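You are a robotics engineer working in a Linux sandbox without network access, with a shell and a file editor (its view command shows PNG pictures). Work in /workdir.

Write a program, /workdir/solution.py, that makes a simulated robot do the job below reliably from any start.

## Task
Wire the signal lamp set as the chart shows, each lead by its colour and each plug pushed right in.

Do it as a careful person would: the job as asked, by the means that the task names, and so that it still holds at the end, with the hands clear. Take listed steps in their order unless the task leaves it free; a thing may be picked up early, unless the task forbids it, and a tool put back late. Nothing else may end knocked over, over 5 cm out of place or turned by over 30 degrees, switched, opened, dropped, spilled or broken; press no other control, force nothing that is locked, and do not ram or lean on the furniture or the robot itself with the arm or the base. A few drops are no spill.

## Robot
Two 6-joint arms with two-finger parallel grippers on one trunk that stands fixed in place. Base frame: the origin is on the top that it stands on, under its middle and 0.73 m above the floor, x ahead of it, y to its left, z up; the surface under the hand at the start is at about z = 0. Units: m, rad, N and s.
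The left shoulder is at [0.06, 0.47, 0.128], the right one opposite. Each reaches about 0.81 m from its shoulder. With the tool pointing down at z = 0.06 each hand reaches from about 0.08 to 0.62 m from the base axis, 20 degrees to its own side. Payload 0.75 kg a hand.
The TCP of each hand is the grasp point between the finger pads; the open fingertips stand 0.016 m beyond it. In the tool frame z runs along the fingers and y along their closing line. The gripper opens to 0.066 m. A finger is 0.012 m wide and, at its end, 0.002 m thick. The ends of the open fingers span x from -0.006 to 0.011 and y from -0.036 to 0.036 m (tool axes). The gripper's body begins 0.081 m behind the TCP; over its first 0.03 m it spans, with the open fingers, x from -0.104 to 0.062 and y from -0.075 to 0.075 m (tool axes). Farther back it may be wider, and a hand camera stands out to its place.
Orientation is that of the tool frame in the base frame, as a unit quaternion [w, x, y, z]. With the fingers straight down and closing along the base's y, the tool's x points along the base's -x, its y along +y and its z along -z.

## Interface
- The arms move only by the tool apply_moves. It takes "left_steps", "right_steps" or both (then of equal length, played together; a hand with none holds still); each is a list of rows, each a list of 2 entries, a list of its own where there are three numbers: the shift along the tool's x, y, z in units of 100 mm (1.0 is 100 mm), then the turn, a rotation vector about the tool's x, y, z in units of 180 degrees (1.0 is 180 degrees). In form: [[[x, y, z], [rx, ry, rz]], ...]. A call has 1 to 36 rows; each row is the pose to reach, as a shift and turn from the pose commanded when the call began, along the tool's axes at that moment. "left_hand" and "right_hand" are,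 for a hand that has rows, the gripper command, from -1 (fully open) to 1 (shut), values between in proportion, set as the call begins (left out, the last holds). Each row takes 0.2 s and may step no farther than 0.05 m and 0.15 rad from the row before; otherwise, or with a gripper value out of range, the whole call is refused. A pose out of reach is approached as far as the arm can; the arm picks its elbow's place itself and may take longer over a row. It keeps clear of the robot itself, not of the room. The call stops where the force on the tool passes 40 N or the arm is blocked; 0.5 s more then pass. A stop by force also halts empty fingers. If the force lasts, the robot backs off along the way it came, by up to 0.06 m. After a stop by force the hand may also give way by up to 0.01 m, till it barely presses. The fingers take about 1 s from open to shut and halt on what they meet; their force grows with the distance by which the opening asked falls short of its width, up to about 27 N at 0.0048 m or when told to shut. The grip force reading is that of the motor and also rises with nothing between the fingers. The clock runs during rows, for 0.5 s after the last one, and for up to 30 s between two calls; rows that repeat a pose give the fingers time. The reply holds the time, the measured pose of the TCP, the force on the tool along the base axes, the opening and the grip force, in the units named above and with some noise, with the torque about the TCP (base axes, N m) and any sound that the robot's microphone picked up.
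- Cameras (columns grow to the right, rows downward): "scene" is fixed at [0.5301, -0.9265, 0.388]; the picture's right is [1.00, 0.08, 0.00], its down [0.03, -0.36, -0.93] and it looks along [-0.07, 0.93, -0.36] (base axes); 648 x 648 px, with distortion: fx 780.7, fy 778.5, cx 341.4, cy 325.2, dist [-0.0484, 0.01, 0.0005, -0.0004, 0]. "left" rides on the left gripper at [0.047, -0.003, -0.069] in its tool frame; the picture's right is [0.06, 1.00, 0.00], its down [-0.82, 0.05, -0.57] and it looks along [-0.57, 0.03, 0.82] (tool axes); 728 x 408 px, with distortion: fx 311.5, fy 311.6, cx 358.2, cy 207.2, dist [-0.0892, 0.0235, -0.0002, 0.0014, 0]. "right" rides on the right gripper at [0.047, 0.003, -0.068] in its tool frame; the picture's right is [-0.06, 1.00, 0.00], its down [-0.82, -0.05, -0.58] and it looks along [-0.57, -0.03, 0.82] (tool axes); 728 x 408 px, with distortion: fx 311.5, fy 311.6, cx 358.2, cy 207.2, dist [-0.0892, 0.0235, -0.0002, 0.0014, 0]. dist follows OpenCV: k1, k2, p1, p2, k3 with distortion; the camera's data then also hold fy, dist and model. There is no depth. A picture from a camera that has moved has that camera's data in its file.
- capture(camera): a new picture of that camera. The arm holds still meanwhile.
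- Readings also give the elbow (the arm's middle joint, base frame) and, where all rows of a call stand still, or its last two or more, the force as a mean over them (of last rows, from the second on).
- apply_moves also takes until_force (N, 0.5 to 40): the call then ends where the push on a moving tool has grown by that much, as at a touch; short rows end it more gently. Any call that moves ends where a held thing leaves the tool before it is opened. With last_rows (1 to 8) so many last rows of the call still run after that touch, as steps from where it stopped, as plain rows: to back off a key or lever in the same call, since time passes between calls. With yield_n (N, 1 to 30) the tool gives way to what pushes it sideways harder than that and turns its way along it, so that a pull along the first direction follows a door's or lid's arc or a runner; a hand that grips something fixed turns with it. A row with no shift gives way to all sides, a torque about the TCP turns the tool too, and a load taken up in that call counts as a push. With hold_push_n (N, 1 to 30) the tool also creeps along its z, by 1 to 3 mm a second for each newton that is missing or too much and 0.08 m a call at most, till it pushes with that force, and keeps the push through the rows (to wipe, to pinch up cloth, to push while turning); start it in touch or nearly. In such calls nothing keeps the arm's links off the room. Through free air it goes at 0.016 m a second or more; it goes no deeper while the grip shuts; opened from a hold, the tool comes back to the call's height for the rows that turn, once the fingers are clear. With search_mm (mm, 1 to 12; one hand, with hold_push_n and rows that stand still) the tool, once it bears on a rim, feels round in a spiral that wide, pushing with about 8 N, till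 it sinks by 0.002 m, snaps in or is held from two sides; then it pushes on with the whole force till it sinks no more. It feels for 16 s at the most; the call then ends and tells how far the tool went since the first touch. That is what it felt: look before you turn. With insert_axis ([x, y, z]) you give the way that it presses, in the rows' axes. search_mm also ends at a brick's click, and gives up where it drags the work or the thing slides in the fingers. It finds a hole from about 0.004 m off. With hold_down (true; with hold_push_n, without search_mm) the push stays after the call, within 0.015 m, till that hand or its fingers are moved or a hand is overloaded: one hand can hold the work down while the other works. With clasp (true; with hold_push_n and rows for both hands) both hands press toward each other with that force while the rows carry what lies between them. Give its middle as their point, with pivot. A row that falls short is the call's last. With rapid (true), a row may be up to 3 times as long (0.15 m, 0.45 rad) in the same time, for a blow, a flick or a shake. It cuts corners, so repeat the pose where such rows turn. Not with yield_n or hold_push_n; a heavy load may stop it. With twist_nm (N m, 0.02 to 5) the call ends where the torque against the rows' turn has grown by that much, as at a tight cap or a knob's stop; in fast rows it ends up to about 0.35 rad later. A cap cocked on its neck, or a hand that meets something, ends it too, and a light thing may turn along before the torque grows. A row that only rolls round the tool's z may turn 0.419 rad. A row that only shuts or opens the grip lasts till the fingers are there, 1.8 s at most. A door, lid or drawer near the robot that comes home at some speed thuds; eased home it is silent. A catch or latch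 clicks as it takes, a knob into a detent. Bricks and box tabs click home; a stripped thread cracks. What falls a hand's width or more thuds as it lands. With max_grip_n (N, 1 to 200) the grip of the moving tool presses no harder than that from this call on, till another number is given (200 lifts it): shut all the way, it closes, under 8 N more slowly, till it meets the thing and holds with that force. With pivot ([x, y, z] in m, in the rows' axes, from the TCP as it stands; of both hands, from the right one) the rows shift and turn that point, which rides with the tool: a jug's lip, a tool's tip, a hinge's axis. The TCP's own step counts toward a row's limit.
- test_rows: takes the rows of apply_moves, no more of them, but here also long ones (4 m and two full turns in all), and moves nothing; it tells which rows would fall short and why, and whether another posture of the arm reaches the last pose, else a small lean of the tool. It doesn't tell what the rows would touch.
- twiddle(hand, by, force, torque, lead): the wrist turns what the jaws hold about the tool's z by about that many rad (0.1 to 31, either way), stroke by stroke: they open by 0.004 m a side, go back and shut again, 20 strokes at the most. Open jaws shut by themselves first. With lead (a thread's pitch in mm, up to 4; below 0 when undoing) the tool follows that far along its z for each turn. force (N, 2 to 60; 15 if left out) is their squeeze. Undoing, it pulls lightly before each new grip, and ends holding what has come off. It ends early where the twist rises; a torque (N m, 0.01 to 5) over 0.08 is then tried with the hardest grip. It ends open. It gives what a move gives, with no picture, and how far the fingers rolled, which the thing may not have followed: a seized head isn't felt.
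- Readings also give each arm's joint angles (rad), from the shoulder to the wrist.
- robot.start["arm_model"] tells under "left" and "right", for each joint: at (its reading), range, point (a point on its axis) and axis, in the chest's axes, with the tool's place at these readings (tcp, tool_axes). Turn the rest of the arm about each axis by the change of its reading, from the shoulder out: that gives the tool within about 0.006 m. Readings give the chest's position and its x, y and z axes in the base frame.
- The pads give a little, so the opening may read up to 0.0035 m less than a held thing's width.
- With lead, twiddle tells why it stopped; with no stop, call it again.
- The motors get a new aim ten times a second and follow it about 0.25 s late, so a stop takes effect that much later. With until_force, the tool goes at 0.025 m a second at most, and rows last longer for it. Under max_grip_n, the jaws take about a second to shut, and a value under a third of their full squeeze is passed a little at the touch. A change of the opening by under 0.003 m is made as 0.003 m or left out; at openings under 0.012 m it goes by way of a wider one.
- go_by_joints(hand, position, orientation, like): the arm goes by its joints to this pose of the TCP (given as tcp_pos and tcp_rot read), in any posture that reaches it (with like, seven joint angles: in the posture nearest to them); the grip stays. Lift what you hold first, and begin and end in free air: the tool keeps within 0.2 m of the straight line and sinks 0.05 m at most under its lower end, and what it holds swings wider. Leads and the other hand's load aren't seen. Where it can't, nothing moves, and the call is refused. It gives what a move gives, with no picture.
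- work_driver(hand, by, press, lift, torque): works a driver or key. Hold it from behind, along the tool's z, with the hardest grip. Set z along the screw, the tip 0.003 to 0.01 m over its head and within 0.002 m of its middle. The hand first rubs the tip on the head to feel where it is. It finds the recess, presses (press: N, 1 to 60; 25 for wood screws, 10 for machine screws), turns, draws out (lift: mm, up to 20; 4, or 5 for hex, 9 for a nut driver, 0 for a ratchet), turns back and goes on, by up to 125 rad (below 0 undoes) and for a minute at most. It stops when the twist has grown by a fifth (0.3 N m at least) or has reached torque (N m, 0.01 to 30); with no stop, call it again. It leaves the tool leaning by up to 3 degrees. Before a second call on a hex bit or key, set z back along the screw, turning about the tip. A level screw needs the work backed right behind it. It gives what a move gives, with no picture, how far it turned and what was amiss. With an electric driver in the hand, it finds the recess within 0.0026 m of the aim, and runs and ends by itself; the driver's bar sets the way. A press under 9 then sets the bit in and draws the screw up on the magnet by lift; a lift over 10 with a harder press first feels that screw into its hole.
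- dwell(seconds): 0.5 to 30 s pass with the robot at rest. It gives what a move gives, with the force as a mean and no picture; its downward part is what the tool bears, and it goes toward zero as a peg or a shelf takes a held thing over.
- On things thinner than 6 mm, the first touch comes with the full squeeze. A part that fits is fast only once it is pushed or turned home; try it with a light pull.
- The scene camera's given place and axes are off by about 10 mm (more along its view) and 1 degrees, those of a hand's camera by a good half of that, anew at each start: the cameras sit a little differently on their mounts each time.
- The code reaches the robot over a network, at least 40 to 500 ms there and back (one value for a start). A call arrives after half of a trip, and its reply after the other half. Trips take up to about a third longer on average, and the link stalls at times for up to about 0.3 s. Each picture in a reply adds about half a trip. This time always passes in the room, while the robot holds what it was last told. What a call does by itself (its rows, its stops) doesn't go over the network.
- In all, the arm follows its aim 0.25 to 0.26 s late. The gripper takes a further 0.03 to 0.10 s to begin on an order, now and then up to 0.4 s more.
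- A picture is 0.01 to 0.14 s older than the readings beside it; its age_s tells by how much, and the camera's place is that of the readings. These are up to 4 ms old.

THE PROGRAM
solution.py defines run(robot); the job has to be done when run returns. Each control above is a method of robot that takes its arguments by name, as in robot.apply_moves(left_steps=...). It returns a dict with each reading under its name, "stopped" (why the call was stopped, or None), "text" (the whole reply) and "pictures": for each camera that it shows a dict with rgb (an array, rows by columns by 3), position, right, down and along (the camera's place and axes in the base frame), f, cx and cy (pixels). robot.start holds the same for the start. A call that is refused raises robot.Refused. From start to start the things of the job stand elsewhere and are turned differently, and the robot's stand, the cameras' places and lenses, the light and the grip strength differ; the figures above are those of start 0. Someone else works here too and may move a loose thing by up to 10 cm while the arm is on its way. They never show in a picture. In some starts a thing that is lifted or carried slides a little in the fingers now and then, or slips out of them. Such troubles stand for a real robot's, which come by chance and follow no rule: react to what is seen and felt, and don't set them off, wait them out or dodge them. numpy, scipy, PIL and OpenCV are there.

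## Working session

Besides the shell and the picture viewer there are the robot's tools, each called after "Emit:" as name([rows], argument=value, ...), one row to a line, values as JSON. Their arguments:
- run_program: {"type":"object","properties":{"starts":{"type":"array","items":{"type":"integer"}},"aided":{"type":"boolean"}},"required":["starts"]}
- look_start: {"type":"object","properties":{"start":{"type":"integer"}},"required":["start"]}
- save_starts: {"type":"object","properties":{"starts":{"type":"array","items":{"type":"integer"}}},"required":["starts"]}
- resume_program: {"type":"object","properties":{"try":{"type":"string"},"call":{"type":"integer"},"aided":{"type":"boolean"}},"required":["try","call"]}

Start 0 reads:
clock: 0.0
left_tcp_pos: [0.3321, 0.121, 0.2584]
left_tcp_rot: [-0.007, 0.002, 1.0, 0.009]
left_ft_force: [0.0, 0.0, -0.3]
left_wrist_torque: [0.02, -0.02, 0.01]
left_grip_width: 0.0659
left_gripper_force: 0.0
left_joint angles: [0.908, 0.335, 0.0, 1.014, 0.0, 1.817, 0.904]
left_elbow: [0.1549, 0.3482, 0.392]
right_tcp_pos: [0.3103, -0.1682, 0.2617]
right_tcp_rot: [-0.007, -0.003, 1.0, -0.008]
right_ft_force: [-0.1, 0.2, -1.3]
right_wrist_torque: [-0.03, -0.01, 0.02]
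right_grip_width: 0.0659
right_gripper_force: 0.1
right_joint angles: [0.878, 0.134, 0.0, 1.288, 0.002, 1.738, 0.873]
right_elbow: [0.123, -0.394, 0.417]
chest position: [0.0001, 0.0, 0.1282]
chest axes: [[1.0, 0.0, 0.0], [0.0, 1.0, 0.0], [0.0, 0.0, 1.0]]
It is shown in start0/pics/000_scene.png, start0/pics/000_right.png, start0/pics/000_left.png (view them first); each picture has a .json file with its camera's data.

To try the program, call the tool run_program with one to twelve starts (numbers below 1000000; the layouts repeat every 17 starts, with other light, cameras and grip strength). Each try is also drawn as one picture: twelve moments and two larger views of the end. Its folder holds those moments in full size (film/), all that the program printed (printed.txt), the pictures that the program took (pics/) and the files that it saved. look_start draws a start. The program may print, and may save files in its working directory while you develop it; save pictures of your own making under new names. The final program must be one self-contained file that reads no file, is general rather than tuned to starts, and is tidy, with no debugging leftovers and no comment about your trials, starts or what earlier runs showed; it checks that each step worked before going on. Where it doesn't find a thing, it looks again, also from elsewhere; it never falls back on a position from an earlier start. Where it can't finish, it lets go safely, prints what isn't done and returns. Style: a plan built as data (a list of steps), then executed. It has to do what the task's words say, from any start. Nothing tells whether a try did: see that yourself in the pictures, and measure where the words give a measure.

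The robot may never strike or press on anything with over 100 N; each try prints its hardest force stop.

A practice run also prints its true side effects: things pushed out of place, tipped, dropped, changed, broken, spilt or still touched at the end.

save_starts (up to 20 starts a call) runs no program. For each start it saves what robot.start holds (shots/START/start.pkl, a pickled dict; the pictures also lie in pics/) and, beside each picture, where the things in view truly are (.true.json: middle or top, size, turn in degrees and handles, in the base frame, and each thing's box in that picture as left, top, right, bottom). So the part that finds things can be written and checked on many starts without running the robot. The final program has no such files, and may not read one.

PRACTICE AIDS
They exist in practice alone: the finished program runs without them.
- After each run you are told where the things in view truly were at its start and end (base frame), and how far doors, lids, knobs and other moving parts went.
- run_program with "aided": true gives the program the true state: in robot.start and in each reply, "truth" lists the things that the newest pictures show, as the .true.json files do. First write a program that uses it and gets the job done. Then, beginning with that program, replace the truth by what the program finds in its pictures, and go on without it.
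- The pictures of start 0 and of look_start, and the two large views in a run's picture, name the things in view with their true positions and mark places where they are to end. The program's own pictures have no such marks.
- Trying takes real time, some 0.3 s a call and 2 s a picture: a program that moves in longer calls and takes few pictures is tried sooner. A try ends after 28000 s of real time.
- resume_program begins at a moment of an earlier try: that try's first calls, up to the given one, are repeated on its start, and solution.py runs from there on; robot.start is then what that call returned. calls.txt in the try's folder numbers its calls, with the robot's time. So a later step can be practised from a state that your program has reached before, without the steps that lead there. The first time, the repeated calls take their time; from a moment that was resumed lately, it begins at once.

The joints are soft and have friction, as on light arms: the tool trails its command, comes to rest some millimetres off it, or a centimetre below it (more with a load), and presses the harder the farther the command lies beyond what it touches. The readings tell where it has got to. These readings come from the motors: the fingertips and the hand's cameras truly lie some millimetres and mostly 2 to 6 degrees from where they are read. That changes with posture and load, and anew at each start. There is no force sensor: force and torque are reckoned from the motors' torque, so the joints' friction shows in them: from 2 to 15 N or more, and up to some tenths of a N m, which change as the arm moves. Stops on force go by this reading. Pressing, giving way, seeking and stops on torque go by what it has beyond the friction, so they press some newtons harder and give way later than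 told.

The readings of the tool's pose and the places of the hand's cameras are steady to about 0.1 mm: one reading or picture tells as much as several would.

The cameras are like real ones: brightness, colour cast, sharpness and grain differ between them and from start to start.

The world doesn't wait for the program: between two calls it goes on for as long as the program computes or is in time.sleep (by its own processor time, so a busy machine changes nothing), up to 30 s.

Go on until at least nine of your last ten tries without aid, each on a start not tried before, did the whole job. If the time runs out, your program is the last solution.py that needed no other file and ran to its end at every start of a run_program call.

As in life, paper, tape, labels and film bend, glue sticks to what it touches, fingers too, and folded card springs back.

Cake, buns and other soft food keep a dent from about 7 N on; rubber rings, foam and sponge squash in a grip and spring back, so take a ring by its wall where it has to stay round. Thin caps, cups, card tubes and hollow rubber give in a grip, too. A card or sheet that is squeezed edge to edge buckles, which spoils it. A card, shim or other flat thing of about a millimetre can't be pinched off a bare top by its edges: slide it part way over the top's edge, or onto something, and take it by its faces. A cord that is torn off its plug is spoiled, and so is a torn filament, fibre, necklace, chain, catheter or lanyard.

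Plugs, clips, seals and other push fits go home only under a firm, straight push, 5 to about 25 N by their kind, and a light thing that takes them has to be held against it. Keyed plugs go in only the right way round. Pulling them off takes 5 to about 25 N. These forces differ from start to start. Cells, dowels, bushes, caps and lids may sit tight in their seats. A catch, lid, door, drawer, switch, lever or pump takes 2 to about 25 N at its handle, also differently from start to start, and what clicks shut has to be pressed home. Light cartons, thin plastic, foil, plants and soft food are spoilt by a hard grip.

```bash
cd /workdir; ls -laR . | head -50; cat start0/pics/*.json; nproc; free -g; python3 -V
```

```text
.:
total 16
drwxr-xr-x  4 agent agent 4096 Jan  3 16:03 .
drwxr-xr-x 22 root  root  4096 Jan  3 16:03 ..
drwxr-xr-x  2 agent agent 4096 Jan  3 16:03 pics
drwxr-xr-x  3 agent agent 4096 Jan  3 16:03 start0

./pics:
total 8
drwxr-xr-x 2 agent agent 4096 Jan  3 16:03 .
drwxr-xr-x 4 agent agent 4096 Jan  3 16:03 ..

./start0:
total 12
drwxr-xr-x 3 agent agent 4096 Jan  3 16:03 .
drwxr-xr-x 4 agent agent 4096 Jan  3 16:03 ..
drwxr-xr-x 2 agent agent 4096 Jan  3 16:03 pics

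./start0/pics:
total 1440
drwxr-xr-x 2 agent agent   4096 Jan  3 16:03 .
drwxr-xr-x 3 agent agent   4096 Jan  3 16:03 ..
-rw-r--r-- 1 agent agent    277 Jan  1  1970 000_left.json
-rw-r--r-- 1 agent agent 454443 Jan  1  1970 000_left.png
-rw-r--r-- 1 agent agent    280 Jan  1  1970 000_right.json
-rw-r--r-- 1 agent agent 380801 Jan  1  1970 000_right.png
-rw-r--r-- 1 agent agent    272 Jan  1  1970 000_scene.json
-rw-r--r-- 1 agent agent 614485 Jan  1  1970 000_scene.png
{"position": [0.2865, 0.1171, 0.3292], "right": [-0.0565, 0.9983, 0.0179], "down": [0.8241, 0.0365, 0.5653], "along": [0.5637, 0.0466, -0.8247], "f": 311.5, "cx": 358.2, "cy": 207.2, "fy": 311.6, "dist": [-0.0892, 0.0235, -0.0002, 0.0014, 0], "model": "radial", "age_s": 0.115}{"position": [0.2653, -0.1659, 0.3292], "right": [0.0542, 0.9984, -0.0166], "down": [0.8235, -0.0352, 0.5661], "along": [0.5646, -0.0444, -0.8242], "f": 311.5, "cx": 358.2, "cy": 207.2, "fy": 311.6, "dist": [-0.0892, 0.0235, -0.0002, 0.0014, 0], "model": "radial", "age_s": 0.119}{"position": [0.5301, -0.9265, 0.388], "right": [0.9972, 0.0752, 0.0], "down": [0.0274, -0.3633, -0.9313], "along": [-0.07, 0.9286, -0.3644], "f": 780.7, "cx": 341.4, "cy": 325.2, "fy": 778.5, "dist": [-0.0484, 0.01, 0.0005, -0.0004, 0], "model": "radial", "age_s": 0.116}2
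               total        used        free      shared  buff/cache   available
Mem:               3           0           3           0           0           3
Swap:              0           0           0
Python 3.13.15
```

View /workdir/start0/pics/000_scene.png

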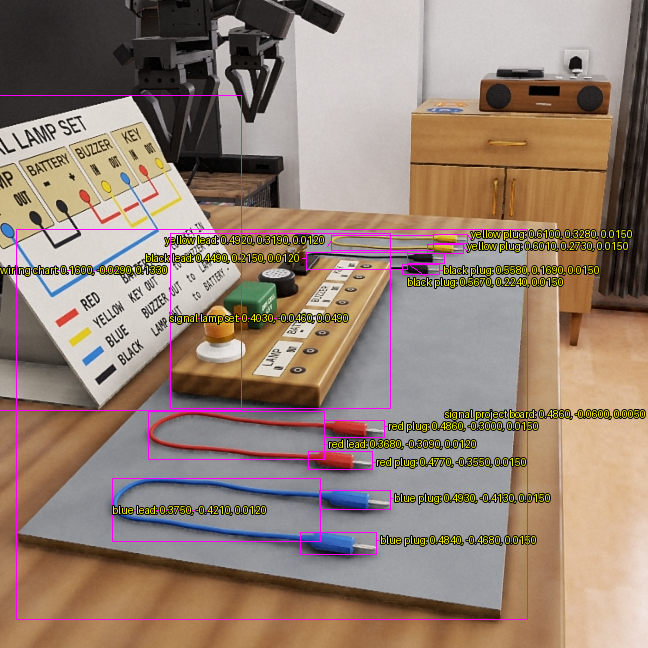

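View /workdir/start0/pics/000_right.png

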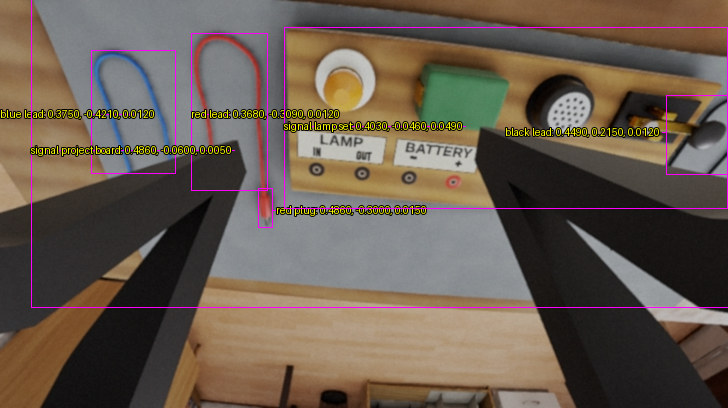

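View /workdir/start0/pics/000_left.png

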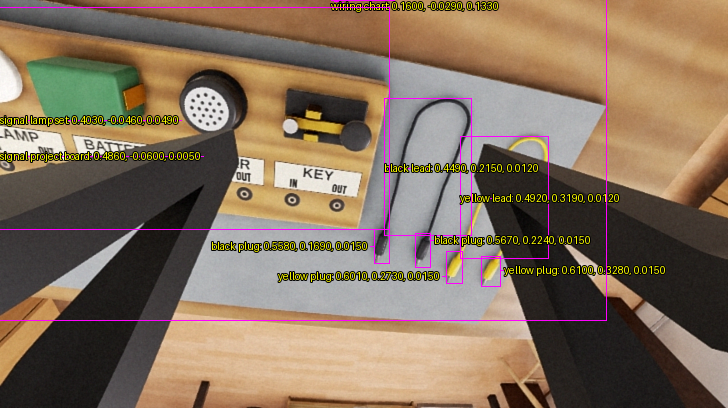

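Emit:
save_starts(starts=[0,1,2,3,4,5,6,7,8,9,10,11,12,13,14,15,16])

```text
shots/0: start.pkl, pics/000_scene.true.json, pics/000_right.true.json, pics/000_left.true.json
shots/1: start.pkl, pics/000_scene.true.json, pics/000_right.true.json, pics/000_left.true.json
shots/2: start.pkl, pics/000_scene.true.json, pics/000_right.true.json, pics/000_left.true.json
shots/3: start.pkl, pics/000_scene.true.json, pics/000_right.true.json, pics/000_left.true.json
shots/4: start.pkl, pics/000_scene.true.json, pics/000_right.true.json, pics/000_left.true.json
shots/5: start.pkl, pics/000_scene.true.json, pics/000_right.true.json, pics/000_left.true.json
shots/6: start.pkl, pics/000_scene.true.json, pics/000_right.true.json, pics/000_left.true.json
shots/7: start.pkl, pics/000_scene.true.json, pics/000_right.true.json, pics/000_left.true.json
shots/8: start.pkl, pics/000_scene.true.json, pics/000_right.true.json, pics/000_left.true.json
shots/9: start.pkl, pics/000_scene.true.json, pics/000_right.true.json, pics/000_left.true.json
shots/10: start.pkl, pics/000_scene.true.json, pics/000_right.true.json, pics/000_left.true.json
shots/11: start.pkl, pics/000_scene.true.json, pics/000_right.true.json, pics/000_left.true.json
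shots/12: start.pkl, pics/000_scene.true.json, pics/000_right.true.json, pics/000_left.true.json
shots/13: start.pkl, pics/000_scene.true.json, pics/000_right.true.json, pics/000_left.true.json
shots/14: start.pkl, pics/000_scene.true.json, pics/000_right.true.json, pics/000_left.true.json
shots/15: start.pkl, pics/000_scene.true.json, pics/000_right.true.json, pics/000_left.true.json
shots/16: start.pkl, pics/000_scene.true.json, pics/000_right.true.json, pics/000_left.true.json
```

```bash
cd /workdir; ls -R shots/0; cat shots/0/pics/000_scene.true.json; python3 -c "
import pickle
s=pickle.load(open('shots/0/start.pkl','rb'))
for k,v in s.items():
    if k=='pictures':
        for c,p in v.items(): print(c,{a:(b if a!='rgb' else b.shape) for a,b in p.items()})
    else: print(k,v)
"
python3 -c "
import cv2,scipy,numpy,PIL;print(cv2.__version__,scipy.__version__,numpy.__version__,PIL.__version__)"; pip list 2>/dev/null; fc-list | head -20
```

```text
shots/0:
pics
start.pkl

shots/0/pics:
000_left.json
000_left.png
000_left.true.json
000_right.json
000_right.png
000_right.true.json
000_scene.json
000_scene.png
000_scene.true.json
{"time_s": 0.0, "things": [{"name": "red lead", "centre": [0.368, -0.309, 0.012], "corners": [[0.311, -0.275, 0.011], [0.297, -0.317, 0.011], [0.451, -0.351, 0.015], [0.46, -0.296, 0.015]], "top_z": 0.015, "box": [148, 411, 324, 459]}, {"name": "red plug", "centre": [0.477, -0.355, 0.015], "size": [0.012, 0.012, 0.057], "yaw": 81.0, "tilt": 90, "foot_top_z": [0.009, 0.021], "box": [308, 451, 372, 469]}, {"name": "red plug", "centre": [0.486, -0.3, 0.015], "size": [0.012, 0.012, 0.057], "yaw": 81.0, "tilt": 90, "foot_top_z": [0.009, 0.021], "box": [324, 420, 384, 437]}, {"name": "yellow lead", "centre": [0.492, 0.319, 0.012], "corners": [[0.424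, 0.348, 0.011], [0.417, 0.314, 0.011], [0.574, 0.277, 0.015], [0.584, 0.333, 0.015]], "top_z": 0.015, "box": [331, 235, 433, 250]}, {"name": "yellow plug", "centre": [0.601, 0.273, 0.015], "size": [0.012, 0.012, 0.057], "yaw": 81.0, "tilt": 90, "foot_top_z": [0.009, 0.021], "box": [427, 244, 463, 253]}, {"name": "yellow plug", "centre": [0.61, 0.328, 0.015], "size": [0.012, 0.012, 0.057], "yaw": 81.0, "tilt": 90, "foot_top_z": [0.009, 0.021], "box": [433, 234, 467, 243]}, {"name": "blue lead", "centre": [0.375, -0.421, 0.012], "corners": [[0.307, -0.393, 0.011], [0.301, -0.431, 0.011], [0.457, -0.463, 0.015], [0.467, -0.408, 0.015]], "top_z": 0.015, "box": [112, 478, 320, 541]}, {"name": "blue plug", "centre": [0.484, -0.468, 0.015], "size": [0.012, 0.012, 0.057], "yaw": 81.0, "tilt": 90, "foot_top_z": [0.009, 0.021], "box": [300, 532, 376, 554]}, {"name": "blue plug", "centre": [0.493, -0.413, 0.015], "size": [0.012, 0.012, 0.057], "yaw": 81.0, "tilt": 90, "foot_top_z": [0.009, 0.021], "box": [319, 490, 390, 509]}, {"name": "black lead", "centre": [0.449, 0.215, 0.012], "corners": [[0.383, 0.247, 0.011], [0.382, 0.204, 0.011], [0.532, 0.173, 0.015], [0.541, 0.228, 0.015]], "top_z": 0.015, "box": [306, 252, 407, 269]}, {"name": "black plug", "centre": [0.558, 0.169, 0.015], "size": [0.012, 0.012, 0.057], "yaw": 81.0, "tilt": 90, "foot_top_z": [0.009, 0.021], "box": [402, 264, 439, 274]}, {"name": "black plug", "centre": [0.567, 0.224, 0.015], "size": [0.012, 0.012, 0.057], "yaw": 81.0, "tilt": 90, "foot_top_z": [0.009, 0.021], "box": [407, 253, 444, 263]}, {"name": "wiring chart", "centre": [0.16, -0.029, 0.133], "size": [0.42, 0.193, 0.265], "yaw": 81.0, "tilt": 0, "foot_top_z": [0.0, 0.265], "box": [-3, 95, 241, 410]}, {"name": "signal lamp set", "centre": [0.403, -0.046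, 0.049], "size": [0.4, 0.16, 0.08], "yaw": 81.0, "tilt": 0, "foot_top_z": [0.009, 0.089], "box": [170, 233, 390, 408]}, {"name": "signal project board", "centre": [0.486, -0.06, 0.005], "size": [0.88, 0.37, 0.009], "yaw": 81.0, "tilt": 0, "foot_top_z": [0.0, 0.009], "box": [16, 229, 527, 619]}]}stopped None
text clock: 0.0
left_tcp_pos: [0.3321, 0.121, 0.2584]
left_tcp_rot: [-0.007, 0.002, 1.0, 0.009]
left_ft_force: [0.0, 0.0, -0.3]
left_wrist_torque: [0.02, -0.02, 0.01]
left_grip_width: 0.0659
left_gripper_force: 0.0
left_joint angles: [0.908, 0.335, 0.0, 1.014, 0.0, 1.817, 0.904]
left_elbow: [0.1549, 0.3482, 0.392]
right_tcp_pos: [0.3103, -0.1682, 0.2617]
right_tcp_rot: [-0.007, -0.003, 1.0, -0.008]
right_ft_force: [-0.1, 0.2, -1.3]
right_wrist_torque: [-0.03, -0.01, 0.02]
right_grip_width: 0.0659
right_gripper_force: 0.1
right_joint angles: [0.878, 0.134, 0.0, 1.288, 0.002, 1.738, 0.873]
right_elbow: [0.123, -0.394, 0.417]
chest position: [0.0001, 0.0, 0.1282]
chest axes: [[1.0, 0.0, 0.0], [0.0, 1.0, 0.0], [0.0, 0.0, 1.0]]
clock 0.0
left_tcp_pos [0.3321, 0.121, 0.2584]
left_tcp_rot [-0.007, 0.002, 1.0, 0.009]
left_ft_force [0.0, 0.0, -0.3]
left_wrist_torque [0.02, -0.02, 0.01]
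left_grip_width 0.0659
left_gripper_force 0.0
left_joint angles [0.908, 0.335, 0.0, 1.014, 0.0, 1.817, 0.904]
left_elbow [0.1549, 0.3482, 0.392]
right_tcp_pos [0.3103, -0.1682, 0.2617]
right_tcp_rot [-0.007, -0.003, 1.0, -0.008]
right_ft_force [-0.1, 0.2, -1.3]
right_wrist_torque [-0.03, -0.01, 0.02]
right_grip_width 0.0659
right_gripper_force 0.1
right_joint angles [0.878, 0.134, 0.0, 1.288, 0.002, 1.738, 0.873]
right_elbow [0.123, -0.394, 0.417]
chest position [0.0001, 0.0, 0.1282]
chest axes [[1.0, 0.0, 0.0], [0.0, 1.0, 0.0], [0.0, 0.0, 1.0]]
scene {'position': array([ 0.5301, -0.9265,  0.388 ]), 'right': array([0.9972, 0.0752, 0.    ]), 'down': array([ 0.0274, -0.3633, -0.9313]), 'along': array([-0.07  ,  0.9286, -0.3644]), 'f': 780.7, 'cx': 341.4, 'cy': 325.2, 'fy': 778.5, 'dist': array([-0.0484,  0.01  ,  0.0005, -0.0004,  0.    ]), 'model': 'radial', 'age_s': 0.116, 'rgb': (648, 648, 3)}
right {'position': array([ 0.2653, -0.1659,  0.3292]), 'right': array([ 0.0542,  0.9984, -0.0166]), 'down': array([ 0.8235, -0.0352,  0.5661]), 'along': array([ 0.5646, -0.0444, -0.8242]), 'f': 311.5, 'cx': 358.2, 'cy': 207.2, 'fy': 311.6, 'dist': array([-0.0892,  0.0235, -0.0002,  0.0014,  0.    ]), 'model': 'radial', 'age_s': 0.119, 'rgb': (408, 728, 3)}
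left {'position': array([0.2865, 0.1171, 0.3292]), 'right': array([-0.0565,  0.9983,  0.0179]), 'down': array([0.8241, 0.0365, 0.5653]), 'along': array([ 0.5637,  0.0466, -0.8247]), 'f': 311.5, 'cx': 358.2, 'cy': 207.2, 'fy': 311.6, 'dist': array([-0.0892,  0.0235, -0.0002,  0.0014,  0.    ]), 'model': 'radial', 'age_s': 0.115, 'rgb': (408, 728, 3)}
arm_model {'left': {'at': [0.90809, 0.33423, 0.0, 1.01421, 0.0007, 1.81671, 0.90356], 'range': [[-3.05433, 3.05433], [-1.81514, 1.22173], [0.0, 0.0], [0.03491, 3.10669], [-3.05433, 3.05433], [-1.8326, 2.19911], [-3.05433, 3.05433]], 'point': [[0.06, 0.47, -0.048], [0.06, 0.47, 0.0], [0.06, 0.47, 0.0], [0.1552, 0.3481, 0.2639], [0.2752, 0.1943, 0.308], [0.3352, 0.1174, 0.33], [0.3336, 0.1193, 0.2253]], 'axis': [[0.0, 0.0, -1.0], [0.7883, 0.6153, 0.0], [0.0, 0.0, 0.0], [0.7883, 0.6153, 0.0], [-0.6001, 0.7689, -0.2205], [0.7884, 0.6151, -0.0007], [0.0151, -0.0182, 0.9997]], 'slides': [False, False, False, False, False, False, False], 'tcp': [0.3323, 0.121, 0.1303], 'tool_axes': [[-0.9999, 0.0038, 0.0144], [0.004, 0.9998, 0.0182], [-0.0143, 0.0182, -0.9997]]}, 'right': {'at': [0.87755, 0.13491, 0.0, 1.28823, 0.0014, 1.73905, 0.87197], 'range': [[-3.05433, 3.05433], [-1.81514, 1.22173], [0.0, 0.0], [0.03491, 3.10669], [-3.05433, 3.05433], [-1.8326, 2.19911], [-3.05433, 3.05433]], 'point': [[0.06, -0.47, -0.048], [0.06, -0.47, 0.0], [0.06, -0.47, 0.0], [0.1235, -0.3936, 0.2893], [0.2499, -0.2414, 0.3187], [0.3131, -0.1653, 0.3334], [0.3116, -0.1669, 0.2287]], 'axis': [[0.0, 0.0, 1.0], [-0.7692, 0.639, 0.0], [0.0, 0.0, 0.0], [-0.7692, 0.639, 0.0], [0.6321, 0.7608, 0.1471], [-0.7693, 0.6389, 0.0013], [-0.0143, -0.0151, -0.9998]], 'slides': [False, False, False, False, False, False, False], 'tcp': [0.3103, -0.1683, 0.1337], 'tool_axes':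 [[-0.9999, -0.0049, 0.0136], [-0.0051, 0.9999, -0.015], [-0.0135, -0.0151, -0.9998]]}}
4.12.0 1.16.1 2.3.5 12.3.0bash: fc-list: command not found
```

```bash
cd /workdir; mkdir -p v; python3 -c "
import cv2,numpy as np
for g in range(3):
    ims=[cv2.imread(f'shots/{i}/pics/000_scene.png') for i in range(g*6,min(17,g*6+6))]
    while len(ims)<6: ims.append(ims[0]*0)
    cv2.imwrite(f'v/scene{g}.png',np.vstack([np.hstack(ims[:3]),np.hstack(ims[3:])]))
"
```

```text
(no output)
```

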